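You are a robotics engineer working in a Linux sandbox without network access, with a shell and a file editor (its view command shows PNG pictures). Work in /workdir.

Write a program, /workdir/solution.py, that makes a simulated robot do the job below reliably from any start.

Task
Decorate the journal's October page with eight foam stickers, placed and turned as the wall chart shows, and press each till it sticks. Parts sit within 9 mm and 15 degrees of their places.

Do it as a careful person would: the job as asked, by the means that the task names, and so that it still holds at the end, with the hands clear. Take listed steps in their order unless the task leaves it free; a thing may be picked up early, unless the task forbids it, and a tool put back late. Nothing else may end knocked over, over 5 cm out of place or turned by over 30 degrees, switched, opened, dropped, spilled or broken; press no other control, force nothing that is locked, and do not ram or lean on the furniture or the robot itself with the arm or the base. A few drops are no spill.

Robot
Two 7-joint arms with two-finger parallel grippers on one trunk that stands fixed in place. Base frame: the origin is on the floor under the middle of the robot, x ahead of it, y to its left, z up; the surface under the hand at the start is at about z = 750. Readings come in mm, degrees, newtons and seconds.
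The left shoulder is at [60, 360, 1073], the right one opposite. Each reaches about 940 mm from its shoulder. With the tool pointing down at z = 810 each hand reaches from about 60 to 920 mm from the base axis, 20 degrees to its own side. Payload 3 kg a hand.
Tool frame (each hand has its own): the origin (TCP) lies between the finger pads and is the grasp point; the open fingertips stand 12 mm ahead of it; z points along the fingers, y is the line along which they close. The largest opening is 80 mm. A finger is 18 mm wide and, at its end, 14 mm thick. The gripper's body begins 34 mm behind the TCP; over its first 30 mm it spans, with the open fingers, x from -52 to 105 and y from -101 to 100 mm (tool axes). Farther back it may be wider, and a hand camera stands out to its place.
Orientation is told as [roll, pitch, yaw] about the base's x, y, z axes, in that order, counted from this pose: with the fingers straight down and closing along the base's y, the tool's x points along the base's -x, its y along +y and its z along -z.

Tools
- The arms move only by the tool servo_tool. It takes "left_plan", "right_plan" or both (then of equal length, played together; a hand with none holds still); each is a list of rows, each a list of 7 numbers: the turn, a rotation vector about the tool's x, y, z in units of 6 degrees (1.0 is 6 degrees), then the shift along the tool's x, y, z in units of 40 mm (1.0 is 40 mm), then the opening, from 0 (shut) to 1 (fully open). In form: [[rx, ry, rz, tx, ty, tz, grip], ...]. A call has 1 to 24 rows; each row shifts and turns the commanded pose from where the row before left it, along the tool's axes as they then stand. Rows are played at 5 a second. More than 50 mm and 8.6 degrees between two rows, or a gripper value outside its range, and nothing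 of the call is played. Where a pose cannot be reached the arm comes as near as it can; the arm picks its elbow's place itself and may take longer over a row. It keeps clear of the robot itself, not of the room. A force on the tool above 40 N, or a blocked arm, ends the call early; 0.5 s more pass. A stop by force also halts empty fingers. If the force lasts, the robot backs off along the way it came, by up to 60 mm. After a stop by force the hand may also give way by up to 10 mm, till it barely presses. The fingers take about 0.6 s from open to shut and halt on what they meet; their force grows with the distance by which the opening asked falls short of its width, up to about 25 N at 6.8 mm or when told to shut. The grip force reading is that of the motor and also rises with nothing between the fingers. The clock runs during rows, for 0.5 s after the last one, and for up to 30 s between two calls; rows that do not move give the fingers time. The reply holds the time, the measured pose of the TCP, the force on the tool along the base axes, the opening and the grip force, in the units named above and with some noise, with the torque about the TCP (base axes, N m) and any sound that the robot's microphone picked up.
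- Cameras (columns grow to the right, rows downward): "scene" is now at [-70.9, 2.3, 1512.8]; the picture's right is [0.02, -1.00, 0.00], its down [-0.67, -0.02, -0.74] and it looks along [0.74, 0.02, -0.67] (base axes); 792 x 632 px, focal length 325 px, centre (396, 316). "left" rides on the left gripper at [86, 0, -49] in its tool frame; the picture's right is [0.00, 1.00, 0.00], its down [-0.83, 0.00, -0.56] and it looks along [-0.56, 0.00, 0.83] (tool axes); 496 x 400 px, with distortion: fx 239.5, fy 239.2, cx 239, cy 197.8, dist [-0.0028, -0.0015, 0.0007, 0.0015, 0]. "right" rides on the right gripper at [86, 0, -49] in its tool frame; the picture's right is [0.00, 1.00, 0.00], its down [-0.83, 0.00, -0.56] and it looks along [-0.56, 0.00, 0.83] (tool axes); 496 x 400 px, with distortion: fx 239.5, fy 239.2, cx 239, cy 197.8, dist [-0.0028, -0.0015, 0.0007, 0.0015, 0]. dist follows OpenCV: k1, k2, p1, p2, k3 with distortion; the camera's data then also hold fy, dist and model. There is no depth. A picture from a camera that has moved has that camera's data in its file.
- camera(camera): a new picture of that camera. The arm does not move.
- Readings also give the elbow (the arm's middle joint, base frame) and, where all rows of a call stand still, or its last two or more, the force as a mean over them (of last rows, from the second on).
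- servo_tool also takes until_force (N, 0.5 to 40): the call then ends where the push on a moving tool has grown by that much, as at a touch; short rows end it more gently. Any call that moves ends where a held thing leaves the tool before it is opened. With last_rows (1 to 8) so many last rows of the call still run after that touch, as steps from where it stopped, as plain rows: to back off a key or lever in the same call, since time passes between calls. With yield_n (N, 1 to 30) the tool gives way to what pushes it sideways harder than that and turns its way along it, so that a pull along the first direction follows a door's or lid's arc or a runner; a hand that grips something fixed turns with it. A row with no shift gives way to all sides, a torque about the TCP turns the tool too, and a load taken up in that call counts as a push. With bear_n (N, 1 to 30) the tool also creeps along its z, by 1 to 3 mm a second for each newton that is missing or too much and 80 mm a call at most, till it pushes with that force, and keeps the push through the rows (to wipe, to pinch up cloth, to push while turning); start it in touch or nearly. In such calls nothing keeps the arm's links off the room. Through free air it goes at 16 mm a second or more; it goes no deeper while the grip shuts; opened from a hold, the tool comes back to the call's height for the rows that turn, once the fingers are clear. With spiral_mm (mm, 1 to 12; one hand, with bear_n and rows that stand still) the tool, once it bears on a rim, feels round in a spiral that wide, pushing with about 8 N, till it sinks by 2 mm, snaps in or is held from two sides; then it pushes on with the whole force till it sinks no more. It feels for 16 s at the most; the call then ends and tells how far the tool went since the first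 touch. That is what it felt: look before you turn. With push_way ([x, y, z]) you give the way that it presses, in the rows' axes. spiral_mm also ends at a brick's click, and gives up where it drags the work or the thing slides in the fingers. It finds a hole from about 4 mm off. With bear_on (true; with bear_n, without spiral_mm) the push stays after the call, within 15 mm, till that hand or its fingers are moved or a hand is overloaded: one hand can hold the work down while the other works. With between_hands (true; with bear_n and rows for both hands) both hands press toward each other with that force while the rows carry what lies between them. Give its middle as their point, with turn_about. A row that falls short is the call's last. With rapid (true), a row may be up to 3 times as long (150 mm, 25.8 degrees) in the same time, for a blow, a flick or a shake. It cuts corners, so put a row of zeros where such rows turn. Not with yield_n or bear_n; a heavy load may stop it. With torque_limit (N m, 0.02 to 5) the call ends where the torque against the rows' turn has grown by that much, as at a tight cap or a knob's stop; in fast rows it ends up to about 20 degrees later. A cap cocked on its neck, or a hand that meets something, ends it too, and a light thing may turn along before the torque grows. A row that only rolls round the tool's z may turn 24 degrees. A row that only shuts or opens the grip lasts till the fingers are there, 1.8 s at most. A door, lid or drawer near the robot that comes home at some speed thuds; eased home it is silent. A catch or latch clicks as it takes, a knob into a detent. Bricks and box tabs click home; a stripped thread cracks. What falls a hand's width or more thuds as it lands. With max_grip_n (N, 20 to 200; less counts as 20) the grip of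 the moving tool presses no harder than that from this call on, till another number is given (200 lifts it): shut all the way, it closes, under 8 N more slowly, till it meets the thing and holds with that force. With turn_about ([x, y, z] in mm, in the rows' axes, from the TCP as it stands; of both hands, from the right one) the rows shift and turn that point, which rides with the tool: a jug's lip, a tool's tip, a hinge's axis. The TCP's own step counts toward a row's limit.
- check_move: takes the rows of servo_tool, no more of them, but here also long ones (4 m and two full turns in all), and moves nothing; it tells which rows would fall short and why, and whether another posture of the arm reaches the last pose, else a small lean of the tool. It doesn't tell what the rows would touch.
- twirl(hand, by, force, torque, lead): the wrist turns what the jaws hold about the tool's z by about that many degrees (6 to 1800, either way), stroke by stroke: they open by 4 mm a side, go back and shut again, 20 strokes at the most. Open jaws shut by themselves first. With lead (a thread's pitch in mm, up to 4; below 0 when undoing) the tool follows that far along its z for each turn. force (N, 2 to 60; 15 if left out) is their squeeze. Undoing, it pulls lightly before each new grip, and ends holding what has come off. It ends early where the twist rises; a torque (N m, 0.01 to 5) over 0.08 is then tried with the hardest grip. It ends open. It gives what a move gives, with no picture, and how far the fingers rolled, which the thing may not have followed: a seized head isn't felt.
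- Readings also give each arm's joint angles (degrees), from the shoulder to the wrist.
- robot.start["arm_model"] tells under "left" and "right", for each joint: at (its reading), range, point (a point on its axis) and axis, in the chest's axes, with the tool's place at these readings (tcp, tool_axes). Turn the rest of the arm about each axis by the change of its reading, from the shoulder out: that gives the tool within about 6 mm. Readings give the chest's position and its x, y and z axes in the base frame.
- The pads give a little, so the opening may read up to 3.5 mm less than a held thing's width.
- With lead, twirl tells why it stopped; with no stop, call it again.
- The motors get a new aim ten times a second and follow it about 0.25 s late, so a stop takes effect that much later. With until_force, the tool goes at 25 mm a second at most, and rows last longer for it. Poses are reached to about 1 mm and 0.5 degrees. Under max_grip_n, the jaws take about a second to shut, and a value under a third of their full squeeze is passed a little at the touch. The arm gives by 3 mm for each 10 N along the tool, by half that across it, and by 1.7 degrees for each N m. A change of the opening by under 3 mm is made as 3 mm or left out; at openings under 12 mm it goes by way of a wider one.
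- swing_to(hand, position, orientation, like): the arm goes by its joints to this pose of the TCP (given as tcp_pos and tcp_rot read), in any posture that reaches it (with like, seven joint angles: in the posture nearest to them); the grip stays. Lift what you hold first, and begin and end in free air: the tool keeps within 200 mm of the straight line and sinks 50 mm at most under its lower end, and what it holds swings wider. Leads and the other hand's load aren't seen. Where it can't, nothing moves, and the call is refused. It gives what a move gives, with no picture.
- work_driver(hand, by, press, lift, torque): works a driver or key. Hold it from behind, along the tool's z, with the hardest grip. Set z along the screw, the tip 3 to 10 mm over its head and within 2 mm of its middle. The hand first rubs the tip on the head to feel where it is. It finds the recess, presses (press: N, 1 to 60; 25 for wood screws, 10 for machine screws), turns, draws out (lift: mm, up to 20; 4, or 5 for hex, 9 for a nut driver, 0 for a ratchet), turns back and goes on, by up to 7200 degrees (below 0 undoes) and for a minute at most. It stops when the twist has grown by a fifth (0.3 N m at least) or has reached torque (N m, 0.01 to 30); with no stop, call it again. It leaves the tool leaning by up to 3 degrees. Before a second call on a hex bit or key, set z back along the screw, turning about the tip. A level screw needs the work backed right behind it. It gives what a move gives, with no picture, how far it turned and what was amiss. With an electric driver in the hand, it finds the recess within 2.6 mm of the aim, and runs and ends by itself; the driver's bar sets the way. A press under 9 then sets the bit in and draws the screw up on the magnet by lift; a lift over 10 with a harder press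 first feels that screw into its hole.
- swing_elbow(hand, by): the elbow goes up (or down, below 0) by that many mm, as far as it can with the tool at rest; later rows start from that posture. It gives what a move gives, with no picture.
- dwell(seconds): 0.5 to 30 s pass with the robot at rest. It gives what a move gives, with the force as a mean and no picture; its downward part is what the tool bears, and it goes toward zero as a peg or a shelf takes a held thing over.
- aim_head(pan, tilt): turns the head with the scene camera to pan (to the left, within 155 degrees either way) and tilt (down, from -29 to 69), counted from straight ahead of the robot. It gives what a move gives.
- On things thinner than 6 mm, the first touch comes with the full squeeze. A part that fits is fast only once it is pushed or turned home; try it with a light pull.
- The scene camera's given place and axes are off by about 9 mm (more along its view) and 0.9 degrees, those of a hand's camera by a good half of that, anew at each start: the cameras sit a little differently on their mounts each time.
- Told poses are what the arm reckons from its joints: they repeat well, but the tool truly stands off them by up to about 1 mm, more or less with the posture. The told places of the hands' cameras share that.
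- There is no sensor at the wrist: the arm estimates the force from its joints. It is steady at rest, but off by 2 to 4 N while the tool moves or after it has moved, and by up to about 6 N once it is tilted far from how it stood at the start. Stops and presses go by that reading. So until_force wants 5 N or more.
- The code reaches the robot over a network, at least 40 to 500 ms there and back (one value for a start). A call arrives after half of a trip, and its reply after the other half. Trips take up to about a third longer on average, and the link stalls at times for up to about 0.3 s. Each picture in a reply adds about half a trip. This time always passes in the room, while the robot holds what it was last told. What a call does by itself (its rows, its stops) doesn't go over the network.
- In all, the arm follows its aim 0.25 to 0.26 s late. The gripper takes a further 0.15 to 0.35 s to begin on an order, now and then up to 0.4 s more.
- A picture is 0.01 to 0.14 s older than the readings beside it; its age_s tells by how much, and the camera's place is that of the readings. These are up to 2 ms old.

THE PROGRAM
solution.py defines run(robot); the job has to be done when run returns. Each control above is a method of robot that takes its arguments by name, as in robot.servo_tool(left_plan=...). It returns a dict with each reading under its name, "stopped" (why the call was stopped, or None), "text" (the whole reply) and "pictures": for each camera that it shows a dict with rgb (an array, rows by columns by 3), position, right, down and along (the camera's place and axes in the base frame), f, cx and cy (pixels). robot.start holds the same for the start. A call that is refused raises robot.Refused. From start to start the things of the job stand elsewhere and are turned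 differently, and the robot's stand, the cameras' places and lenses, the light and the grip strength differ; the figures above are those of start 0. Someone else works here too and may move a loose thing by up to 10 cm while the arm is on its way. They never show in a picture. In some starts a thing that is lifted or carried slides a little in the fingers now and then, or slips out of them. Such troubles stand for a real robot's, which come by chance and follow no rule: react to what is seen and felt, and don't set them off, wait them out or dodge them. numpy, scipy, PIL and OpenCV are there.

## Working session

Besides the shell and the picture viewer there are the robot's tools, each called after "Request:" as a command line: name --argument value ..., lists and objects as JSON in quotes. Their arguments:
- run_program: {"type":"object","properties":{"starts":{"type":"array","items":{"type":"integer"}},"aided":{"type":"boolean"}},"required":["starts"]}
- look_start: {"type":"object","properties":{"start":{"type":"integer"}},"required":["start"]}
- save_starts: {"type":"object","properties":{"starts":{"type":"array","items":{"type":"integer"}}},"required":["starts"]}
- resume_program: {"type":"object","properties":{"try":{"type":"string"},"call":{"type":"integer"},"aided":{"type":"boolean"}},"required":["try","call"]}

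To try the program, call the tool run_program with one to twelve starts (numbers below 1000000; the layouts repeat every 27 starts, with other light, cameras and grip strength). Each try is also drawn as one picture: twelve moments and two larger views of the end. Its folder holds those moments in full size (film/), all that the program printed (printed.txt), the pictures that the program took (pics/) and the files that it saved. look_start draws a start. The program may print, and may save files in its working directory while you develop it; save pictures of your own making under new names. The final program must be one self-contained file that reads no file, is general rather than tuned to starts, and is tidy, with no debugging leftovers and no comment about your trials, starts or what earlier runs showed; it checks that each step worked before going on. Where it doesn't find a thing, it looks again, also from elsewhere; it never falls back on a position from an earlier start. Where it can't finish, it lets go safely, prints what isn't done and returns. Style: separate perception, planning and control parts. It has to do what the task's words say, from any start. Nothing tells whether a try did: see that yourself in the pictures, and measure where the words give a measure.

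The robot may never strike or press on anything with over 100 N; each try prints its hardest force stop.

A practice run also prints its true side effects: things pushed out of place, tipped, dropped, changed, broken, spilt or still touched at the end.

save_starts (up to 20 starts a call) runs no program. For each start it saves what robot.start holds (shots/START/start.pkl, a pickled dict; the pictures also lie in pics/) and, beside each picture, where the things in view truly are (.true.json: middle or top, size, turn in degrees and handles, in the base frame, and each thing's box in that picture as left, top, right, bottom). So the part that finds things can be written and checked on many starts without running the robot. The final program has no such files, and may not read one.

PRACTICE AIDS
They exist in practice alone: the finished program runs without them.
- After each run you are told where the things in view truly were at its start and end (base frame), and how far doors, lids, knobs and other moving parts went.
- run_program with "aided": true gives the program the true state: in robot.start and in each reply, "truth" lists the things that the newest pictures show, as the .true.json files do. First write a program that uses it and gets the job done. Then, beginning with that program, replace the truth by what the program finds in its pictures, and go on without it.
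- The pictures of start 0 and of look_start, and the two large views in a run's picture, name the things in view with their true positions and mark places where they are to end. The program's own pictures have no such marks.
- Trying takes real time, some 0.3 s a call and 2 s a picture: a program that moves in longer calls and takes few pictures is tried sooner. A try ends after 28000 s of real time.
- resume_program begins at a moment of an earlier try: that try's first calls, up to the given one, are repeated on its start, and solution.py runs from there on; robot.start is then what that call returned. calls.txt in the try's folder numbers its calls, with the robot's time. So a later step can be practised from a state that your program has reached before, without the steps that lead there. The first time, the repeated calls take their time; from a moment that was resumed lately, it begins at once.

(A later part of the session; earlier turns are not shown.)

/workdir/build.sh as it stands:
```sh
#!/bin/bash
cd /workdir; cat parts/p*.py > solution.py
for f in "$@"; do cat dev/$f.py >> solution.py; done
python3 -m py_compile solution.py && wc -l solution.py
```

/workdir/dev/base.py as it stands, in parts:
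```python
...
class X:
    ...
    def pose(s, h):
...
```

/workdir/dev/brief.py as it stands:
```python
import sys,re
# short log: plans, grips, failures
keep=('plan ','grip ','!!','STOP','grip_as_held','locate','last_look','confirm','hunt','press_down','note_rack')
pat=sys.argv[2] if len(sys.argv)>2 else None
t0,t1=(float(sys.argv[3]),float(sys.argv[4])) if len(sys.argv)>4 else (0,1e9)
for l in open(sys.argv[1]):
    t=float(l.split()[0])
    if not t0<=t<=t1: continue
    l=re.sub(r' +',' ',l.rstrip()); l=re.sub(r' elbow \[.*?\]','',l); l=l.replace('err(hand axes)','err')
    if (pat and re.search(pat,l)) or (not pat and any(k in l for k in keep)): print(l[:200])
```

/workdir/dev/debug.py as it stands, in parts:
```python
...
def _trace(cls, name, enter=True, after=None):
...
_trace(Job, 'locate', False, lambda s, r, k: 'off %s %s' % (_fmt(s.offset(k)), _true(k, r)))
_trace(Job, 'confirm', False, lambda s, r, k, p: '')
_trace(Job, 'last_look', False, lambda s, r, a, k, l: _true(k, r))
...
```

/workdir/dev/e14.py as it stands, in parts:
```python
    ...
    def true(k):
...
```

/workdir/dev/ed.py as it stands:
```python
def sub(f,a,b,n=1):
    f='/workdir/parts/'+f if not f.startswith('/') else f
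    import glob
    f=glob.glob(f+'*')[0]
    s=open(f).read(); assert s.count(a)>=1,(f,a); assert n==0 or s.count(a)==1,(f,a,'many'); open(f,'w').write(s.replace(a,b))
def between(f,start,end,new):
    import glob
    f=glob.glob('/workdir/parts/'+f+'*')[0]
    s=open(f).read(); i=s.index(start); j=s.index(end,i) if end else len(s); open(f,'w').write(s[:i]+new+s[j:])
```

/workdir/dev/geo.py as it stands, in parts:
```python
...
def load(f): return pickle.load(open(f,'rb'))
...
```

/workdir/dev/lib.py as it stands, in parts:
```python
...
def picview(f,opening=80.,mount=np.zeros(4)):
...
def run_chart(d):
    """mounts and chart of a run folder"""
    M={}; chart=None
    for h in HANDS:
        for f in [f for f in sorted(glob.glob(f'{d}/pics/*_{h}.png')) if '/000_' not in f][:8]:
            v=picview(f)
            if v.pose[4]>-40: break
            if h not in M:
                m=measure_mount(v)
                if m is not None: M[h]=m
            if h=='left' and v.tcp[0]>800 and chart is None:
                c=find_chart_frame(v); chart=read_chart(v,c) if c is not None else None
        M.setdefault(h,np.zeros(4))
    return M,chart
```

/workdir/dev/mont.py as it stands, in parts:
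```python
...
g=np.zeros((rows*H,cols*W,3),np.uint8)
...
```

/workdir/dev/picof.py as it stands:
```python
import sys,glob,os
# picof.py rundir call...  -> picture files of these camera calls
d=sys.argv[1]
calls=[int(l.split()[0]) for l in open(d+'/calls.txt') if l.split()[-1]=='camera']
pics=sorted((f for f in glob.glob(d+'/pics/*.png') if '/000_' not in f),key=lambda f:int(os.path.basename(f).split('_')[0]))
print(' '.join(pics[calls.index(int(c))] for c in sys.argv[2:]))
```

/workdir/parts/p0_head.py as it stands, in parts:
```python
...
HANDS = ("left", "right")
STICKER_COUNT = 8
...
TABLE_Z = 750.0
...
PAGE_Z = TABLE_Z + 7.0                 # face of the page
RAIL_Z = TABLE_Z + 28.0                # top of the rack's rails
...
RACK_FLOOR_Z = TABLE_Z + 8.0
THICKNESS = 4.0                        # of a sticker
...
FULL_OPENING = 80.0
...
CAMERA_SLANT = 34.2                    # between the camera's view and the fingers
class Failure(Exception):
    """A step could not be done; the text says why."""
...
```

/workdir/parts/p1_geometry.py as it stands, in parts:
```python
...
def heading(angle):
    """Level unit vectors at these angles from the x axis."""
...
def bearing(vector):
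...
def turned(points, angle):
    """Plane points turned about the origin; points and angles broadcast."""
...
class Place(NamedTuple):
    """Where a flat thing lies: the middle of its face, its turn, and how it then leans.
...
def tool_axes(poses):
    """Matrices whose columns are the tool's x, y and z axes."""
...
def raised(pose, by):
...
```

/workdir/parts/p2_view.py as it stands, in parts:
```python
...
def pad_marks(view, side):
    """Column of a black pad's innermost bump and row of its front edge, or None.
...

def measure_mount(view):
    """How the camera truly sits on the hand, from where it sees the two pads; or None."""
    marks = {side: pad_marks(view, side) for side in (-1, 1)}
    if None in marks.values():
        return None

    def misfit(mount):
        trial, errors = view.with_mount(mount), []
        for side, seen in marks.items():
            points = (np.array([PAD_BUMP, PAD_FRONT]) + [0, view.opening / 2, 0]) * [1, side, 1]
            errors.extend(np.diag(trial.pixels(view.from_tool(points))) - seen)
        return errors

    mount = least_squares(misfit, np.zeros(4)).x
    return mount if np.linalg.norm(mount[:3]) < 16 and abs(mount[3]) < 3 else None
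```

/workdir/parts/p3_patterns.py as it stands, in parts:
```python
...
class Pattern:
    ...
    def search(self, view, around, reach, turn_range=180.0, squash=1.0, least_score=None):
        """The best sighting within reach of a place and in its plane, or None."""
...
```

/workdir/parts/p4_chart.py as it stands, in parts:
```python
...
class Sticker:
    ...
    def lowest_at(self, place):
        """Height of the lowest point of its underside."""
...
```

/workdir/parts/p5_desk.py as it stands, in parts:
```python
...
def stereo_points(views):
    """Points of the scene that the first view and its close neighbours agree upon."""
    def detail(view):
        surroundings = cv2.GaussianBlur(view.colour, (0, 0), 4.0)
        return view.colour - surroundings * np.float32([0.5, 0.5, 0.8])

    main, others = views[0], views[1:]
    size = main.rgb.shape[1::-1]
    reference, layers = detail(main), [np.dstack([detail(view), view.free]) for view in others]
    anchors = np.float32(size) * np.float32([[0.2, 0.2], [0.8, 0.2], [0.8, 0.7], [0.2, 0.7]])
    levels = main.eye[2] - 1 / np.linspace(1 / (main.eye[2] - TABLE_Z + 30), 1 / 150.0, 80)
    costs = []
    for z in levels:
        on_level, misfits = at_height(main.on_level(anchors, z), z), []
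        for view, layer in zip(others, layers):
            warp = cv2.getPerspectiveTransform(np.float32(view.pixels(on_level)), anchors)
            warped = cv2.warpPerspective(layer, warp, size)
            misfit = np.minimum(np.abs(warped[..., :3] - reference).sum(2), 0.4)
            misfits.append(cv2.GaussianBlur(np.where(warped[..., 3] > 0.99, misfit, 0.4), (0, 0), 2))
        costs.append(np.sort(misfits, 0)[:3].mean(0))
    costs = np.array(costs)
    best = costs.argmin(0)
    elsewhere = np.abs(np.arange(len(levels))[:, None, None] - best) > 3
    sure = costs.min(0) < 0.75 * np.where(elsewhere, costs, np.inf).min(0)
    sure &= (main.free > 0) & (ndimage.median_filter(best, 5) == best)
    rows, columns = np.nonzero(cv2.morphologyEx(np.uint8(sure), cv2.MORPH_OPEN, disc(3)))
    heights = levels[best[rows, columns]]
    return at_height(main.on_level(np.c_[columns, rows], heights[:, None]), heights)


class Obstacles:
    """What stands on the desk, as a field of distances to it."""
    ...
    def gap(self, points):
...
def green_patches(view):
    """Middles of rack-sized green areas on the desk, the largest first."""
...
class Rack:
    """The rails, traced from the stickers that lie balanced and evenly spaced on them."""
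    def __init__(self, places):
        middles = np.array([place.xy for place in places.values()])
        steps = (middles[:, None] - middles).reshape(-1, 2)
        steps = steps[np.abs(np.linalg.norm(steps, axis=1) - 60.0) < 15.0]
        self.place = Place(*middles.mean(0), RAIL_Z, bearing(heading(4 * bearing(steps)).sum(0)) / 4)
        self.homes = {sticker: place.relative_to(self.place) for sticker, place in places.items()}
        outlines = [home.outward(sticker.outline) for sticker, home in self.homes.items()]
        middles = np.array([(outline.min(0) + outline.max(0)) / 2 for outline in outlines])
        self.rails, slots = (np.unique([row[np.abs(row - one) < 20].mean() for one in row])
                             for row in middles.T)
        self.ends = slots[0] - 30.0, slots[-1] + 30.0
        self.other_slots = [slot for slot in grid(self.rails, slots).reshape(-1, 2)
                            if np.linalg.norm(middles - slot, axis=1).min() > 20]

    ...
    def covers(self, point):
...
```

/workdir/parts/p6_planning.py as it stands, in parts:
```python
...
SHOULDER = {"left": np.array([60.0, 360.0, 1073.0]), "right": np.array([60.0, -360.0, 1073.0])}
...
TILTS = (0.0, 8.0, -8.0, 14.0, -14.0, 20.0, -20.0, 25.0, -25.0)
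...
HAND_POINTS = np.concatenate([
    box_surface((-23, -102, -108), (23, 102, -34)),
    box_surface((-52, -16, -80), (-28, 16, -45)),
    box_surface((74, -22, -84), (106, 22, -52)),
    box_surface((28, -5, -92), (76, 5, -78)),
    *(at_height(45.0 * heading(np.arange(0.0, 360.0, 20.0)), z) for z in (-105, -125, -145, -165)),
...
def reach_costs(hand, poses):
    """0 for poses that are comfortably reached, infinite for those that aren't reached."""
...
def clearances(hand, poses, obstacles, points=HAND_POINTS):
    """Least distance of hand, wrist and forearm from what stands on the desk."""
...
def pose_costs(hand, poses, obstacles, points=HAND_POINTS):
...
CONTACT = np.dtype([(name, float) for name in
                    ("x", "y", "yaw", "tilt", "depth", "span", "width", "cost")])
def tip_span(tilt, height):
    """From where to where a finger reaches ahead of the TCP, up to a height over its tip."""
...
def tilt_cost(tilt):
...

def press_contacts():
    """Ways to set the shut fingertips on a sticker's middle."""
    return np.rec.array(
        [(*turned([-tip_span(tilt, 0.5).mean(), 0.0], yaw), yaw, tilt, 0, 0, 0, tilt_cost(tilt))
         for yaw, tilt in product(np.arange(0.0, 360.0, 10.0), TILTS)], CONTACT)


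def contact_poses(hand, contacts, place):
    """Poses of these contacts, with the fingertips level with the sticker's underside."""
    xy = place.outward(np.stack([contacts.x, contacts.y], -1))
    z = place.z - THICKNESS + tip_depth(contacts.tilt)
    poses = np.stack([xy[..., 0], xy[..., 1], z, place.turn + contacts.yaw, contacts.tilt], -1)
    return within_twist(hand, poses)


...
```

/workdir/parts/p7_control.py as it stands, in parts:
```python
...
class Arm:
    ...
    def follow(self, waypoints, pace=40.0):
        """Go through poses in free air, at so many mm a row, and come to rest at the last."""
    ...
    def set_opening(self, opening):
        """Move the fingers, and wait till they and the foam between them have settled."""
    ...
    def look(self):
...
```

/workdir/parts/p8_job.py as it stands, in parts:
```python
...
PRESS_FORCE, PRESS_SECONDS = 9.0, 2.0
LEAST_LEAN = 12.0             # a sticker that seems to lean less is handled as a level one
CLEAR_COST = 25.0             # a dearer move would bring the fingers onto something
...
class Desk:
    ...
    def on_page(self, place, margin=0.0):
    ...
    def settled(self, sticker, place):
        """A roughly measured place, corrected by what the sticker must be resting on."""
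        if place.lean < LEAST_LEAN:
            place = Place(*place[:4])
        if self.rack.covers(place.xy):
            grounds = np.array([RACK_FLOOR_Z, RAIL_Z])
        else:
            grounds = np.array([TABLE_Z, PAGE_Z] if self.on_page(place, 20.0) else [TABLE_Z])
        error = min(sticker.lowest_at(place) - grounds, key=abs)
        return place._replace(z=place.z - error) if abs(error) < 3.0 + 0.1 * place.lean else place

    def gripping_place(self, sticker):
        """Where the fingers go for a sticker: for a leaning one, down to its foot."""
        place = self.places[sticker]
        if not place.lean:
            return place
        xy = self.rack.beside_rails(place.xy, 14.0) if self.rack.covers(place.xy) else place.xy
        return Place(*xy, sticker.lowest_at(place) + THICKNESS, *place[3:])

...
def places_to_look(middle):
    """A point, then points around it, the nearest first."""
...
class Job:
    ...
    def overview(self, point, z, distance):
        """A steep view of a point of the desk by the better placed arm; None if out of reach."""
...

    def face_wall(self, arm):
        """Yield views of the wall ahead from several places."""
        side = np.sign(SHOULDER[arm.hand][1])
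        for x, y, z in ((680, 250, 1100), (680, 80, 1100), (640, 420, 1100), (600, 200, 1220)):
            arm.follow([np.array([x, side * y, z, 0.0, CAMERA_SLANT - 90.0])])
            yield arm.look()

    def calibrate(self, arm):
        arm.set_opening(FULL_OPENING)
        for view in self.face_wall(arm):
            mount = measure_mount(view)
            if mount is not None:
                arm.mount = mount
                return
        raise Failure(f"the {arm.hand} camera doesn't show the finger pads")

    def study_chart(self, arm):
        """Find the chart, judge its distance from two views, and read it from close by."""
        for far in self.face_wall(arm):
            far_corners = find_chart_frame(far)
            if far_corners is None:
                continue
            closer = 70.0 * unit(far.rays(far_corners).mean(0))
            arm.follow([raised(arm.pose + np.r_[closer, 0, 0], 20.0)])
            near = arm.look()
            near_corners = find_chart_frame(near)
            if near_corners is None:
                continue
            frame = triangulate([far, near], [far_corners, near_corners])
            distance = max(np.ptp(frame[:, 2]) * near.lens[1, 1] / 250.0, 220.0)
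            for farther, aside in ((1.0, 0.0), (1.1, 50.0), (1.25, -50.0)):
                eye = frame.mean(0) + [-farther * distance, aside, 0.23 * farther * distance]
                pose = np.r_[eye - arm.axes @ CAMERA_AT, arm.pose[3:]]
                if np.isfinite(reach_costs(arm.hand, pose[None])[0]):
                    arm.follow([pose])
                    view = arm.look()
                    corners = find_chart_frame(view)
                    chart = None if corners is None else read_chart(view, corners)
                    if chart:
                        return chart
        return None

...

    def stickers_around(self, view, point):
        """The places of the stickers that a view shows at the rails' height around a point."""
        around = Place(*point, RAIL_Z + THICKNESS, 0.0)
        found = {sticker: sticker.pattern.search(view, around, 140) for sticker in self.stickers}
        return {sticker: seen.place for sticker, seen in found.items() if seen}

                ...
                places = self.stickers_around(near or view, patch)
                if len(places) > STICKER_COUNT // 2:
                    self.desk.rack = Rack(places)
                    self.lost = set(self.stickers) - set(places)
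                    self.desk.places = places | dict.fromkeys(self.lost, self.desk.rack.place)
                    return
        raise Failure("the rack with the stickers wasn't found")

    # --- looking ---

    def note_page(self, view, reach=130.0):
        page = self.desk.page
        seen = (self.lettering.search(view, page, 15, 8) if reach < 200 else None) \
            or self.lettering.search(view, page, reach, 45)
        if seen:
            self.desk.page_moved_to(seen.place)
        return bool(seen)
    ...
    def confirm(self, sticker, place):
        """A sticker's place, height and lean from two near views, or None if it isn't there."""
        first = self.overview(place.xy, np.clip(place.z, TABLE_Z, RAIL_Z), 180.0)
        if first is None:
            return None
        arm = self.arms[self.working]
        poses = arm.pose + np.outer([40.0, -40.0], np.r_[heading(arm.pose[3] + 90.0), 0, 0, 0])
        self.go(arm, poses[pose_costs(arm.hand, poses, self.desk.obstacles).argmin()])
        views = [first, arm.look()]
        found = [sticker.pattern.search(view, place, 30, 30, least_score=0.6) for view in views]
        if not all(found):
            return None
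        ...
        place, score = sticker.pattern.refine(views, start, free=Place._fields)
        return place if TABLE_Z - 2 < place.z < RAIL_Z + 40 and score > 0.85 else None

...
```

```bash
cd /workdir; cat >> dev/lib.py <<'E'
def run_pics(d):
    import os
    return sorted((f for f in glob.glob(d+'/pics/*.png') if '/000_' not in f),key=lambda f:int(os.path.basename(f).split('_')[0]))
def run_mounts(d):
    import re
    return {m.group(1):np.array(m.group(2).split(),float) for m in (re.search(r'calibrate (\w+) -> None \[([^\]]*)\]',l) for l in open(d+'/log.txt')) if m}
def run_points(d):
    M=run_mounts(d); P=[]
    for h in HANDS:
        V=[v for v in (picview(f,80,M[h]) for f in run_pics(d)[:30] if f.endswith(h+'.png')) if abs(v.pose[4]-10)<1.5 and v.pose[2]>1000 and abs(v.pose[3])<2][:5]
        P.append(stereo_points(V))
    return np.concatenate(P)
E
cat > /tmp/v.py <<'E'
exec(open('/workdir/dev/lib.py').read())
for s in (1001,1002,1004):
    d=f'/workdir/runs/023_start{s}'; P=run_points(d); np.save(f'/tmp/pts{s}.npy',P); O=Obstacles(P)
    C=press_contacts()
    for pl in (Place(678.6,80.5,761,-2),Place(681,79,761,-2),Place(684,77,761,0)):
      o=[]
      for h in HANDS:
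        ps=raised(contact_poses(h,C,pl),4); r=reach_costs(h,ps); g=np.where(np.isfinite(r),clearances(h,ps,O),-99); i=np.argsort(-g)[:3]
        o.append(' '.join('%s%.0f/%.0f g%.0f r%.0f'%(h[0],ps[j,3],ps[j,4],g[j],r[j]) for j in i))
      print(s,pl[:2],O.highest,'|'.join(o))
E
python3 /tmp/v.py; grep -m3 -A3 'note_page' runs/023_start1002/log.txt | cut -c1-150 | head -5;  python3 dev/mont.py view/s1.png 3 1.0 $(python3 dev/picof.py runs/023_start1002 $(grep camera runs/023_start1002/calls.txt | awk '$2>55 && $2<80 {print $1}' | tail -2) 91)
```

```text
1001 (678.6, 80.5) 978.0 l-72/-25 g4 r0 l-62/-25 g3 r0 l-82/-25 g2 r0|r-62/-25 g3 r0 r-42/-25 g2 r0 r-32/-25 g1 r0
1001 (681, 79) 978.0 l-72/-25 g3 r0 l-62/-25 g1 r0 l-82/-25 g1 r0|r-62/-25 g1 r0 r-42/-25 g-0 r0 r-52/-25 g-1 r0
1001 (684, 77) 978.0 l-70/-25 g-0 r0 l-80/-25 g-1 r0 l-120/-25 g-1 r0|r-70/-25 g-0 r2 r-20/-20 g-2 r0 r0/0 g-2 r0
1002 (678.6, 80.5) 902.0 l-72/-25 g2 r0 l-82/-25 g2 r0 l-102/-25 g1 r0|r-32/-25 g1 r0 r-52/-25 g0 r0 r-62/-25 g-0 r0
1002 (681, 79) 902.0 l-82/-25 g1 r0 l-72/-25 g-1 r0 l-32/-25 g-1 r1|r-32/-25 g-1 r0 r-52/-25 g-1 r0 r-62/-25 g-2 r0
1002 (684, 77) 902.0 l-80/-25 g-1 r0 l-130/-14 g-2 r0 l-120/20 g-2 r0|r-20/-20 g-2 r0 r0/0 g-2 r0 r-20/-25 g-2 r0
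1004 (678.6, 80.5) 974.0 l-82/-25 g2 r0 l-32/-25 g1 r1 l-72/-25 g0 r0|r-32/-25 g1 r0 r-52/-25 g-0 r0 r-62/-25 g-0 r0
1004 (681, 79) 974.0 l-82/-25 g-0 r0 l-32/-25 g-1 r1 l-72/-25 g-1 r0|r-32/-25 g-1 r0 r-62/-25 g-2 r0 r-52/-25 g-2 r0
1004 (684, 77) 974.0 l-130/20 g-2 r0 l-120/-20 g-2 r0 l-120/20 g-2 r0|r-20/-20 g-2 r0 r0/0 g-2 r0 r-20/-25 g-2 r0
  58.0 c37       note_page View -> True None (606.9 129.4 757.0 0.3) []
  65.8 c40    bring_to_goal ice cream 25.00
  77.5 c43       note_rack View (801.8 -191.2 778.0 0.4) -> None (802.3 -192.0 778.0 0.3) rails [-50.    9.9  78.6]
  77.5 c43       locate ice cream -> (883.4 -167.2 782.0 -9.6) off [394.34 9.97] TRUE (883.7 -167.9 782.0 -10.0) tilt 0 err(hand axes) [ 0.6 -0.5] 0
--
```

View /workdir/view/s1.png

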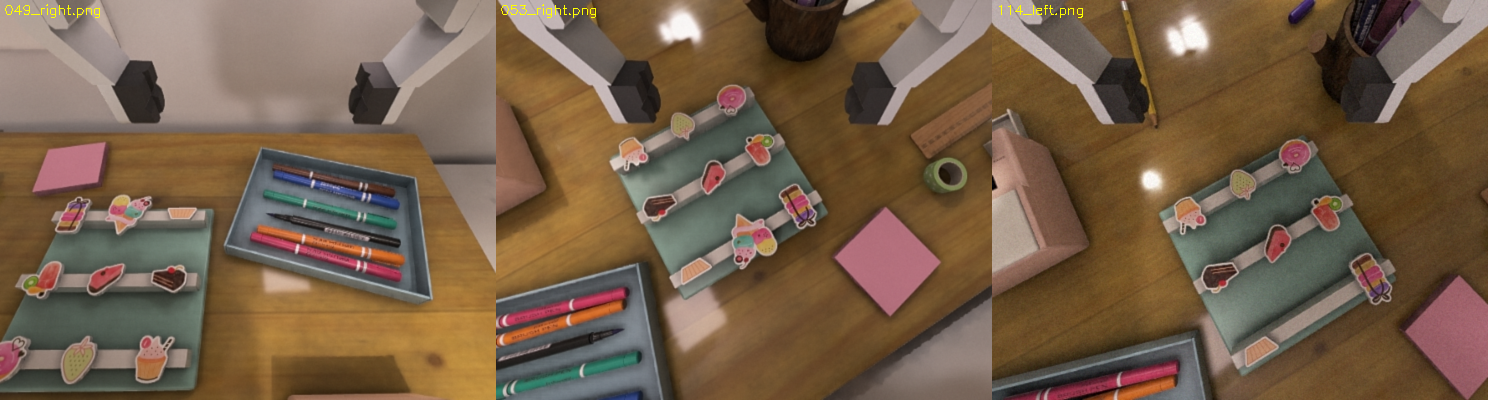

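```bash
cd /workdir; cat > /tmp/v.py <<'E'
exec(open('/workdir/dev/lib.py').read())
for s in (1001,1002,1004):
    P=np.load(f'/tmp/pts{s}.npy'); O=Obstacles(P)
    hi=P[P[:,2]>915]; print(len(hi),hi.mean(0) if len(hi) else '', hi.std(0) if len(hi) else '')
    C=np.rec.array([(*turned([-tip_span(t,0.5).mean(),0.0],y),y,t,0,0,0,0) for y,t in product(np.arange(0.,360,5),TILTS+(-30.,30.))],CONTACT)
    for off in ((0,0),(0,4),(-4,0),(-3,3),(3,3),(0,7),(-5,5)):
        pl=Place(681+off[0],79+off[1],761,-2); h='left'
        ps=raised(contact_poses(h,C,pl),4); r=reach_costs(h,ps); g=np.where(np.isfinite(r),clearances(h,ps,O),-99); i=np.argsort(-g)[:2]; j=np.argmax(np.where(np.abs(C.tilt)<26,g,-99))
        print(s,off,' '.join('%s%.0f/%.0f g%.0f r%.0f'%(h[0],ps[j,3],ps[j,4],g[j],r[j]) for j in [*i,j]))
    p=ps[j]; S=p[:3]+HAND_POINTS@tool_axes(p).T; k=np.argsort(O.gap(S))[:4]; print(HAND_POINTS[k],S[k],O.gap(S)[k])
E
python3 /tmp/v.py
```

```text
42 [826.63 -39.98 979.42] [106.15 238.16   2.53]
1001 (0, 0) l-72/-30 g9 r0 l-77/-30 g9 r0 l-72/-25 g3 r0
1001 (0, 4) l-77/-30 g12 r0 l-72/-30 g12 r0 l-77/-25 g7 r0
1001 (-4, 0) l-72/-30 g10 r0 l-77/-30 g9 r0 l-72/-25 g3 r0
1001 (-3, 3) l-72/-30 g12 r0 l-77/-30 g12 r0 l-72/-25 g6 r0
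1001 (3, 3) l-77/-30 g11 r0 l-72/-30 g10 r0 l-77/-25 g4 r0
1001 (0, 7) l-77/-30 g15 r0 l-72/-30 g15 r0 l-77/-25 g9 r0
1001 (-5, 5) l-72/-30 g15 r0 l-77/-30 g14 r0 l-72/-25 g8 r0
[[-52.   -16.   -45.  ]
 [-52.     0.   -45.  ]
 [-52.    16.   -45.  ]
 [-52.    16.   -56.67]] [[670.29  49.79 838.44]
 [685.51  54.73 838.44]
 [700.73  59.67 838.44]
 [699.2   64.36 849.01]] [ 8.13  8.55  9.66 11.49]
0  
1002 (0, 0) l-77/-30 g8 r0 l-82/-30 g7 r0 l-77/-25 g2 r0
1002 (0, 4) l-82/-30 g11 r0 l-77/-30 g11 r0 l-82/-25 g5 r0
1002 (-4, 0) l-77/-30 g9 r0 l-72/-30 g8 r0 l-77/-25 g3 r0
1002 (-3, 3) l-77/-30 g12 r0 l-82/-30 g10 r0 l-77/-25 g5 r0
1002 (3, 3) l-82/-30 g9 r0 l-77/-30 g9 r0 l-82/-25 g3 r0
1002 (0, 7) l-77/-30 g14 r0 l-72/-30 g13 r0 l-82/-25 g8 r0
1002 (-5, 5) l-77/-30 g14 r0 l-72/-30 g12 r0 l-77/-25 g8 r0
[[-52.    16.   -45.  ]
 [-52.     0.   -45.  ]
 [-52.   -16.   -45.  ]
 [-52.    16.   -56.67]] [[698.51  57.61 838.44]
 [682.92  54.01 838.44]
 [667.33  50.41 838.44]
 [697.4   62.42 849.01]] [ 7.61  7.76  8.2  10.64]
73 [ 907.73 -159.3   975.65] [3.84 4.62 1.39]
1004 (0, 0) l-77/-30 g6 r0 l-72/-30 g5 r0 l-82/-25 g-0 r0
1004 (0, 4) l-77/-30 g10 r0 l-72/-30 g9 r0 l-77/-25 g3 r0
1004 (-4, 0) l-77/-30 g7 r0 l-82/-30 g7 r0 l-77/-25 g2 r0
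1004 (-3, 3) l-77/-30 g9 r0 l-82/-30 g9 r0 l-77/-25 g3 r0
1004 (3, 3) l-77/-30 g8 r0 l-72/-30 g8 r0 l-77/-25 g2 r0
1004 (0, 7) l-77/-30 g12 r0 l-72/-30 g12 r0 l-72/-25 g6 r0
1004 (-5, 5) l-77/-30 g12 r0 l-82/-30 g11 r0 l-77/-25 g6 r0
[[-52.    16.   -45.  ]
 [-52.     0.   -45.  ]
 [-52.   -16.   -45.  ]
 [-52.    16.   -56.67]] [[698.51  57.61 838.44]
 [682.92  54.01 838.44]
 [667.33  50.41 838.44]
 [697.4   62.42 849.01]] [5.86 5.95 6.03 9.09]
```

```bash
cd /workdir; python3 - <<'E'
exec(open('/workdir/dev/ed.py').read())
sub('p2','''def measure_mount(view):
    """How the camera truly sits on the hand, from where it sees the two pads; or None."""
    marks = {side: pad_marks(view, side) for side in (-1, 1)}
    if None in marks.values():
        return None

    def misfit''','''def measure_mount(view, marks):
    """How the camera truly sits on the hand, from where it sees the two pads; or None."""
    def misfit''')
between('p8','    def face_wall(','    def study_chart(','''    def face_wall(self, arm):
        """Yield views of the wall ahead from several places."""
        side = np.sign(SHOULDER[arm.hand][1])
        for x, y, z in ((680, 250, 1100), (680, 80, 1100), (640, 420, 1100), (600, 200, 1220),
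                        (660, 330, 1040), (620, 130, 1040), (600, 500, 1160)):
            arm.follow([np.array([x, side * y, z, 0.0, CAMERA_SLANT - 90.0])])
            yield arm.look()

    def calibrate(self, arm):
        """Measure how the camera sits, from views that show each pad against the bare wall."""
        arm.set_opening(FULL_OPENING)
        marks = {}
        for view in self.face_wall(arm):
            marks = {side: pad_marks(view, side) or marks.get(side) for side in (-1, 1)}
            mount = measure_mount(view, marks) if all(marks.values()) else None
            if mount is not None:
                arm.mount = mount
                return
        raise Failure(f"the {arm.hand} camera doesn't show the finger pads")

''')
between('p8','    def stickers_around(','    # --- looking ---','''    def stickers_around(self, point):
        """The places of the stickers that lie at the rails' height around a point."""
        places = {}
        for distance in (240.0, 290.0, 200.0):
            view = self.overview(point, RAIL_Z, distance)
            for sticker in self.stickers if view else ():
                seen = sticker.pattern.search(view, Place(*point, RAIL_Z + THICKNESS, 0.0), 140)
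                if seen and seen.score > SURE_SCORE:
                    places[sticker] = seen.place
            if len(places) in (0, STICKER_COUNT):
                break
            point = np.mean([place.xy for place in places.values()], 0)
        return places

    def find_rack(self, views):
        """Note where the stickers lie on the first green thing that carries most of them."""
        middle = np.mean([view.eye[:2] for view in views], 0)
        others = (self.overview(point, RAIL_Z, 330.0) for point in places_to_look(middle))
        for view in filter(None, chain(views, others)):
            for patch in green_patches(view):
                places = self.stickers_around(patch)
                if len(places) > STICKER_COUNT // 2:
                    self.desk.rack = Rack(places)
                    self.lost = set(self.stickers) - set(places)
                    self.desk.places = places | dict.fromkeys(self.lost, self.desk.rack.place)
                    return
        raise Failure("the rack with the stickers wasn't found")

''')
sub('p8','score > 0.85','score > SURE_SCORE')
sub('p8','''LEAST_LEAN = 12.0 ''','''SURE_SCORE = 0.85             # of a match that needs no hint of where the sticker should be
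LEAST_LEAN = 12.0 ''')
between('p8','        if self.rack.covers(place.xy):\n            grounds','    def gripping_place','''        grounds = [TABLE_Z, PAGE_Z if self.on_page(place, 20.0) else RACK_FLOOR_Z, RAIL_Z]
        error = min(sticker.lowest_at(place) - np.array(grounds), key=abs)
        return place._replace(z=place.z - error) if abs(error) < 3.3 + 0.1 * place.lean else place

''')
between('p6','def press_contacts(','def contact_poses(','''def press_contacts():
    """Ways to set the shut fingertips on a sticker's middle, or close to it."""
    ways = product(np.arange(0.0, 360.0, 6.0), TILTS, (0.0, -3.0, 3.0, -6.0, 6.0))
    return np.rec.array([(*turned([aside - tip_span(tilt, 0.5).mean(), 0.0], yaw), yaw, tilt,
                          0, 0, 0, tilt_cost(tilt) + (aside / 4.0) ** 2)
                         for yaw, tilt, aside in ways], CONTACT)


''')
sub('p5','''            misfits.append(cv2.GaussianBlur(np.where(warped[..., 3] > 0.99, misfit, 0.4), (0, 0), 2))
''','''            misfit[warped[..., 3] < 0.99] = 0.4
            misfits.append(cv2.GaussianBlur(misfit, (0, 0), 2))
''')
sub('p5','''        self.place = Place(*middles.mean(0), RAIL_Z, bearing(heading(4 * bearing(steps)).sum(0)) / 4)
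''','''        turn = bearing(heading(4 * bearing(steps)).sum(0)) / 4
        self.place = Place(*middles.mean(0), RAIL_Z, turn)
''')
sub('/workdir/dev/lib.py',"m=measure_mount(v)\n","mk={s:pad_marks(v,s) for s in (-1,1)}; m=measure_mount(v,mk) if all(mk.values()) else None\n")
sub('/workdir/dev/debug.py',"_trace(Job, 'confirm'","_trace(Job, 'stickers_around', False, lambda s, r, p: len(r))\n_trace(Job, 'confirm'")
E
cat > /tmp/v.py <<'E'
exec(open('/workdir/dev/lib.py').read())
for d in sorted(glob.glob('/workdir/runs/02[0-3]_*')):
  o=[]
  for h in HANDS:
    V=[v for v in (picview(f) for f in run_pics(d)[:16] if f.endswith(h+'.png')) if v.pose[4]<-40 and v.pose[0]<700]
    o.append(h+' '+' '.join(''.join('x' if pad_marks(v,s) else '.' for s in (-1,1)) for v in V))
  print(d[14:],o)
import time
t=time.time(); C=press_contacts(); O=Obstacles(np.load('/tmp/pts1004.npy')); t=time.time()
ps=raised(contact_poses('left',C,Place(681,79,761,-2)),4); c=C.cost+pose_costs('left',ps,O); print(C[c.argmin()],c.min(),time.time()-t)
E
python3 /tmp/v.py
```

```text
020_start0 ['left xx xx', 'right xx']
020_start2 ['left xx xx', 'right xx']
020_start3 ['left xx xx', 'right xx']
020_start6 ['left xx xx', 'right xx']
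021_start108 ['left xx xx', 'right xx']
021_start99 ['left xx xx', 'right xx']
022_start0 ['left xx xx', 'right xx']
022_start2 ['left xx xx', 'right xx']
023_start1001 ['left xx xx', 'right xx']
023_start1002 ['left xx xx', 'right xx']
023_start1003 ['left xx xx', 'right .x .x x. x.']
023_start1004 ['left xx xx', 'right xx']
(-1.0303241144282786, 3.1710115649305872, 288.0, -25.0, 0.0, 0.0, 0.0, 4.69140625) 9.210540294647217 0.0733950138092041
```

View /workdir/runs/023_start1001/film.png

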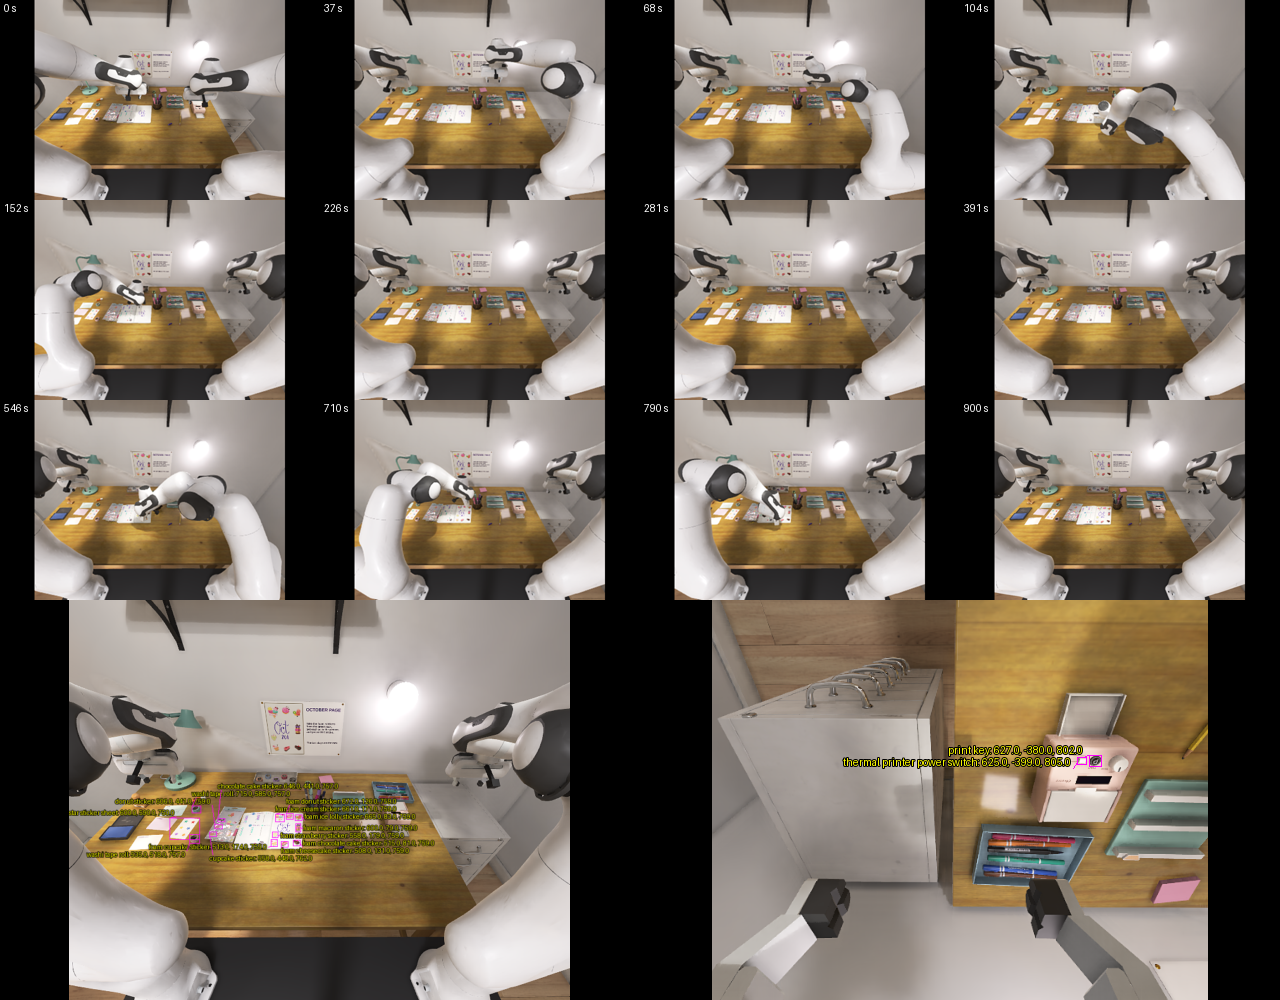

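```bash
cd /workdir; ls runs/023_start1001/film; python3 -c "
import json,glob
for f in glob.glob('/workdir/shots/0/pics/*scene*.true.json'):
    j=json.load(open(f)); print(j.keys()); print([ (k,str(v)[:600]) for k,v in j.items() if k!='things'])
"
```

```text
00_0s.png
01_37s.png
02_68s.png
03_104s.png
04_152s.png
05_226s.png
06_281s.png
07_391s.png
08_546s.png
09_710s.png
10_790s.png
11_900s.png
dict_keys(['time_s', 'things'])
[('time_s', '0.0')]
```

```bash
cd /workdir; ls start0 start0/pics; python3 -c "
import cv2
a=cv2.imread('start0/pics/000_left.png'); b=cv2.imread('start0/pics/000_scene.png')[290:400,220:420]
import numpy as np
b=cv2.resize(b,None,fx=400/110,fy=400/110,interpolation=cv2.INTER_CUBIC); cv2.imwrite('view/s1.png',np.hstack([a,b[:400]]))"
```

```text
start0:
pics

start0/pics:
000_left.json
000_left.png
000_right.json
000_right.png
000_scene.json
000_scene.png
```

View /workdir/view/s1.png

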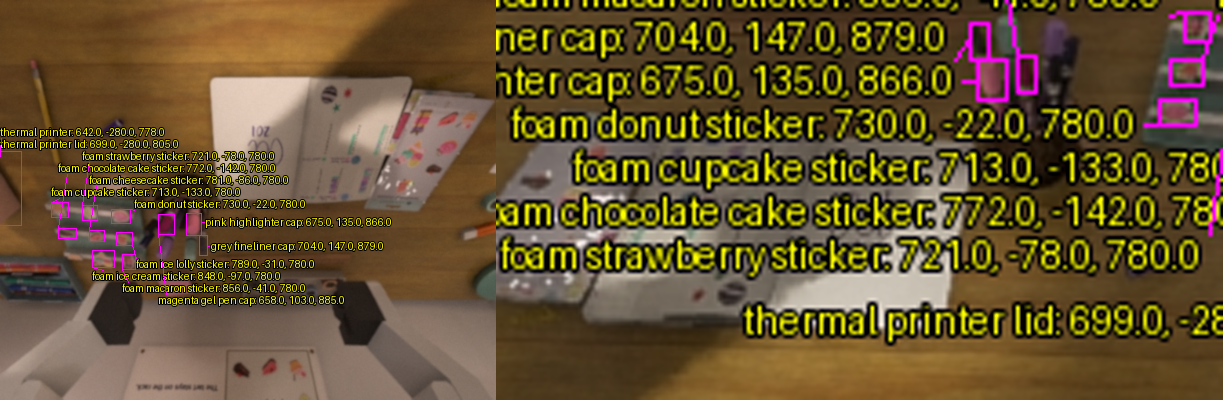

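```bash
cd /workdir; ./build.sh debug knock fin; cat > dev/sum.sh <<'E'
#!/bin/bash
# sum.sh RUN : short summary of each try of a run
for d in /workdir/runs/$1_*; do echo "== ${d##*/} $(head -1 $d/fin.txt 2>/dev/null) | $(sed -n 2p $d/fin.txt 2>/dev/null | cut -c1-160)"; python3 /workdir/dev/brief.py $d/log.txt '!! (lay|pick|press|hunt|park|travel|plan|prepare|withdraw|let_go)|  hunt| hunt [a-z]+( [a-z]+)?$|swing' | cut -c1-${2:-110} | head -${3:-14}; done
E
chmod +x dev/sum.sh
```

```text
1974 solution.py
```

Request:
run_program --starts '[1005,1006,1007,1008,1009,1010,1011,1012,1013,1014,1015,1016]' --aided true

```text
start 1005: the program ran to its end; ended at 1205 s after 519 calls; force stops 0; side effects: none; picture: runs/024_start1005/film.png
truly, at the start (base frame, mm): foam ice cream sticker middle [851.0, -66.0, 780.0], turned -83.0 degrees; foam donut sticker middle [716.0, -27.0, 780.0], turned -83.0 degrees; foam ice lolly sticker middle [776.0, -20.0, 780.0], turned -83.0 degrees; foam macaron sticker middle [843.0, -11.0, 780.0], turned -83.0 degrees; foam cupcake sticker middle [731.0, -138.0, 780.0], turned -83.0 degrees; foam cheesecake sticker middle [783.0, -75.0, 780.0], turned -83.0 degrees; foam chocolate cake sticker middle [790.0, -131.0, 780.0], turned -83.0 degrees; foam strawberry sticker middle [723.0, -83.0, 780.0], turned -83.0 degrees; thermal printer design dial middle [629.0, -252.0, 807.0], turned to -0.0 degrees (shut -45.0, open 45.0); thermal printer power switch middle [625.0, -299.0, 805.0], slid to 0.0 (shut 0.0, open 10.0); magenta gel pen cap middle [658.0, 103.0, 885.0], turned 67.0 degrees; print key middle [627.0, -280.0, 802.0], slid to -0.0 (shut 0.0, open 2.0); pink highlighter cap middle [675.0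, 135.0, 866.0], turned 77.0 degrees; grey fineliner cap middle [704.0, 147.0, 879.0], turned 170.0 degrees; thermal printer lid middle [699.0, -280.0, 805.0], turned to -0.0 degrees (shut 0.0, open 105.0); black fineliner cap middle [669.0, 79.0, 879.0], turned 64.0 degrees
truly, at the end (base frame, mm): foam ice cream sticker middle [872.0, -60.0, 766.0], turned -79.0 degrees; foam donut sticker middle [669.0, 223.0, 759.0], turned -87.0 degrees; foam ice lolly sticker middle [661.0, 181.0, 759.0], turned -113.0 degrees; foam macaron sticker middle [595.0, 181.0, 759.0], turned -91.0 degrees; foam cupcake sticker middle [511.0, 274.0, 759.0], turned -69.0 degrees; foam cheesecake sticker middle [507.0, 232.0, 759.0], turned -89.0 degrees; foam chocolate cake sticker middle [512.0, 183.0, 759.0], turned -111.0 degrees; foam strawberry sticker middle [557.0, 280.0, 759.0], turned -90.0 degrees; cupcake sticker middle [558.0, 548.0, 762.0], turned -94.0 degrees; donut sticker middle [606.0, 541.0, 759.0], turned -94.0 degrees; cheesecake sticker middle [557.0, 518.0, 762.0], turned -94.0 degrees; sticker sheet fold middle [572.0, 513.0, 761.0], turned to 0.0 degrees (shut 0.0, open 70.0); clear sticker sheet middle [618.0, 510.0, 758.0], turned -94.0 degrees; washi tape roll middle [535.0, 618.0, 757.0], turned -20.0 degrees; chocolate cake sticker middle [646.0, 540.0, 757.0], turned -94.0 degrees; sticker pack middle [633.0, 509.0, 757.0], turned -94.0 degrees
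truly, parts that move: thermal printer design dial turns from -45 (shut) to 45 (open) degrees: -0 at the start, -0 to -0 on the way, -0 at the end; thermal printer power switch slides from 0 (shut) to 10 (open) mm: 0 at the start, 0 to 0 on the way, 0 at the end; print key slides from 0 (shut) to 2 (open) mm: -0 at the start, -0 to -0 on the way, -0 at the end; thermal printer lid turns from 0 (shut) to 105 (open) degrees: -0 at the start, -0 to -0 on the way, -0 at the end; sticker sheet fold turns from 0 (shut) to 70 (open) degrees: 0 at the start, 0 to 0 on the way, 0 at the end; sticker sheet fold turns from 0 (shut) to 70 (open) degrees: 0 at the start, 0 to 0 on the way, 0 at the end; sticker pack end flap turns from 0 (shut) to 178 (open) degrees: -0 at the start, -0 to -0 on the way, -0 at the end; sticker sheet fold turns from 0 (shut) to 70 (open) degrees: -0 at the start, -0 to -0 on the way, -0 at the end
Not done: the sticker for 28 mm from the page's left and 30 mm from its top: no grip on it is within reach and clear of other things.
Done: the sticker for 77 mm from the page's left and 24 mm from its top, off by 0.7 mm and 2 degrees.
Done: the sticker for 120 mm from the page's left and 33 mm from its top, off by 2.1 mm and 3 degrees.
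Done: the sticker for 119 mm from the page's left and 100 mm from its top, off by 0.5 mm and 1 degrees.
Done: the sticker for 19 mm from the page's left and 135 mm from its top, off by 0.9 mm and 0 degrees.
Done: the sticker for 23 mm from the page's left and 183 mm from its top, off by 1.1 mm and 0 degrees.
Done: the sticker for 68 mm from the page's left and 186 mm from its top, off by 2.3 mm and 0 degrees.
Done: the sticker for 117 mm from the page's left and 180 mm from its top, off by 1.3 mm and 2 degrees.

start 1006: the program ran to its end; ended at 1072 s after 481 calls; force stops 0; side effects: none; picture: runs/024_start1006/film.png
truly, at the start (base frame, mm): foam ice cream sticker middle [857.0, -121.0, 780.0], turned -88.0 degrees; foam donut sticker middle [726.0, -71.0, 780.0], turned -88.0 degrees; foam ice lolly sticker middle [786.0, -68.0, 780.0], turned -88.0 degrees; foam macaron sticker middle [854.0, -65.0, 780.0], turned -88.0 degrees; foam cupcake sticker middle [731.0, -183.0, 780.0], turned -88.0 degrees; foam cheesecake sticker middle [789.0, -124.0, 780.0], turned -88.0 degrees; foam chocolate cake sticker middle [791.0, -180.0, 780.0], turned -88.0 degrees; foam strawberry sticker middle [729.0, -127.0, 780.0], turned -88.0 degrees; grey fineliner cap middle [704.0, 97.0, 879.0], turned 170.0 degrees; pink highlighter cap middle [675.0, 85.0, 866.0], turned 77.0 degrees; magenta gel pen cap middle [658.0, 53.0, 885.0], turned 67.0 degrees; mint highlighter cap middle [728.0, 75.0, 866.0], turned 119.0 degrees; tracker page fold middle [606.0, 267.0, 764.0], turned to 0.0 degrees (shut 0.0, open 60.0); black fineliner cap middle [669.0, 29.0, 879.0], turned 64.0 degrees; tracker page middle [606.0, 255.0, 761.0], turned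 to -0.3 degrees (shut 0.0, open 124.0); tracker page fold middle [606.0, 291.0, 766.0], turned to -0.6 degrees (shut 0.0, open 60.0)
truly, at the end (base frame, mm): foam ice cream sticker middle [661.0, 219.0, 759.0], turned -80.0 degrees; foam donut sticker middle [670.0, 172.0, 759.0], turned -89.0 degrees; foam ice lolly sticker middle [662.0, 130.0, 759.0], turned -113.0 degrees; foam macaron sticker middle [594.0, 130.0, 759.0], turned -90.0 degrees; foam cupcake sticker middle [511.0, 226.0, 759.0], turned -69.0 degrees; foam cheesecake sticker middle [506.0, 183.0, 759.0], turned -89.0 degrees; foam chocolate cake sticker middle [515.0, 135.0, 759.0], turned -112.0 degrees; foam strawberry sticker middle [559.0, 230.0, 759.0], turned -90.0 degrees; washi tape roll middle [535.0, 568.0, 757.0], turned -20.0 degrees; cupcake sticker middle [558.0, 498.0, 762.0], turned -94.0 degrees; donut sticker middle [606.0, 491.0, 759.0], turned -94.0 degrees; cheesecake sticker middle [557.0, 468.0, 762.0], turned -94.0 degrees; star sticker sheet middle [600.0, 640.0, 750.0], turned -97.0 degrees; sticker sheet fold middle [572.0, 463.0, 761.0], turned to 0.0 degrees (shut 0.0, open 70.0); chocolate cake sticker middle [646.0, 490.0, 757.0], turned -94.0 degrees; clear sticker sheet middle [618.0, 460.0, 758.0], turned -94.0 degrees
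truly, parts that move: tracker page fold turns from 0 (shut) to 60 (open) degrees: 0 at the start, 0 to 0.1 on the way, 0.1 at the end; tracker page turns from 0 (shut) to 124 (open) degrees: -0.3 at the start, -1.3 to -0.3 on the way, -1.3 at the end; tracker page fold turns from 0 (shut) to 60 (open) degrees: -0.6 at the start, -0.7 to -0.6 on the way, -0.6 at the end; sticker pack end flap turns from 0 (shut) to 178 (open) degrees: -0 at the start, -0 to -0 on the way, -0 at the end; sticker sheet fold turns from 0 (shut) to 70 (open) degrees: 0 at the start, 0 to 0 on the way, 0 at the end; sticker sheet fold turns from 0 (shut) to 70 (open) degrees: -0 at the start, -0 to -0 on the way, -0 at the end; thermal printer power switch slides from 0 (shut) to 10 (open) mm: 0 at the start, 0 to 0 on the way, 0 at the end; print key slides from 0 (shut) to 2 (open) mm: -0 at the start, -0 to -0 on the way, -0 at the end
Done: the sticker for 28 mm from the page's left and 30 mm from its top, off by 0.5 mm and 0 degrees.
Done: the sticker for 76 mm from the page's left and 25 mm from its top, off by 1.0 mm and 0 degrees.
Done: the sticker for 120 mm from the page's left and 33 mm from its top, off by 1.4 mm and 3 degrees.
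Done: the sticker for 119 mm from the page's left and 99 mm from its top, off by 1.4 mm and 0 degrees.
Done: the sticker for 19 mm from the page's left and 136 mm from its top, off by 0.3 mm and 2 degrees.
Done: the sticker for 23 mm from the page's left and 183 mm from its top, off by 1.5 mm and 0 degrees.
Done: the sticker for 68 mm from the page's left and 185 mm from its top, off by 3.6 mm and 6 degrees.
Done: the sticker for 117 mm from the page's left and 180 mm from its top, off by 1.5 mm and 1 degrees.

start 1007: the program ran to its end; ended at 857 s after 473 calls; force stops 0; side effects: none; picture: runs/024_start1007/film.png
truly, at the start (base frame, mm): foam ice cream sticker middle [813.0, -56.0, 780.0], turned -93.0 degrees; foam donut sticker middle [687.0, 6.0, 780.0], turned -93.0 degrees; foam ice lolly sticker middle [747.0, 3.0, 780.0], turned -93.0 degrees; foam macaron sticker middle [815.0, 0.0, 780.0], turned -93.0 degrees; foam cupcake sticker middle [682.0, -106.0, 780.0], turned -93.0 degrees; foam cheesecake sticker middle [745.0, -53.0, 780.0], turned -93.0 degrees; foam chocolate cake sticker middle [742.0, -109.0, 780.0], turned -93.0 degrees; foam strawberry sticker middle [685.0, -50.0, 780.0], turned -93.0 degrees; grey fineliner cap middle [704.0, 197.0, 879.0], turned 170.0 degrees; pink highlighter cap middle [675.0, 185.0, 866.0], turned 77.0 degrees; magenta gel pen cap middle [658.0, 153.0, 885.0], turned 67.0 degrees; black fineliner cap middle [669.0, 129.0, 879.0], turned 64.0 degrees; mint highlighter cap middle [728.0, 175.0, 866.0], turned 119.0 degrees; blue fineliner cap middle [693.0, 118.0, 879.0], turned 82.0 degrees; lilac highlighter cap middle [724.0, 135.0, 866.0], turned 78.0 degrees; grey fineliner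 middle [703.0, 188.0, 824.0], turned 170.0 degrees
truly, at the end (base frame, mm): foam ice cream sticker middle [660.0, 319.0, 759.0], turned -79.0 degrees; foam donut sticker middle [673.0, 271.0, 759.0], turned -85.0 degrees; foam ice lolly sticker middle [664.0, 232.0, 759.0], turned -113.0 degrees; foam macaron sticker middle [599.0, 231.0, 759.0], turned -89.0 degrees; foam cupcake sticker middle [511.0, 325.0, 759.0], turned -71.0 degrees; foam cheesecake sticker middle [508.0, 278.0, 759.0], turned -92.0 degrees; foam chocolate cake sticker middle [515.0, 236.0, 759.0], turned -111.0 degrees; foam strawberry sticker middle [559.0, 328.0, 759.0], turned -93.0 degrees; cheesecake sticker middle [557.0, 568.0, 762.0], turned -94.0 degrees; sticker sheet fold middle [572.0, 563.0, 761.0], turned to 0.0 degrees (shut 0.0, open 70.0); cupcake sticker middle [558.0, 598.0, 762.0], turned -94.0 degrees; sticker sheet fold middle [541.0, 565.0, 762.0], turned to -0.0 degrees (shut 0.0, open 70.0); donut sticker middle [606.0, 591.0, 759.0], turned -94.0 degrees; macaron sticker middle [563.0, 529.0, 761.0], turned -91.0 degrees; clear sticker sheet middle [618.0, 560.0, 758.0], turned -94.0 degrees; sticker book cover middle [570.0, 545.0, 757.0], turned to -0.0 degrees (shut 0.0, open 175.0)
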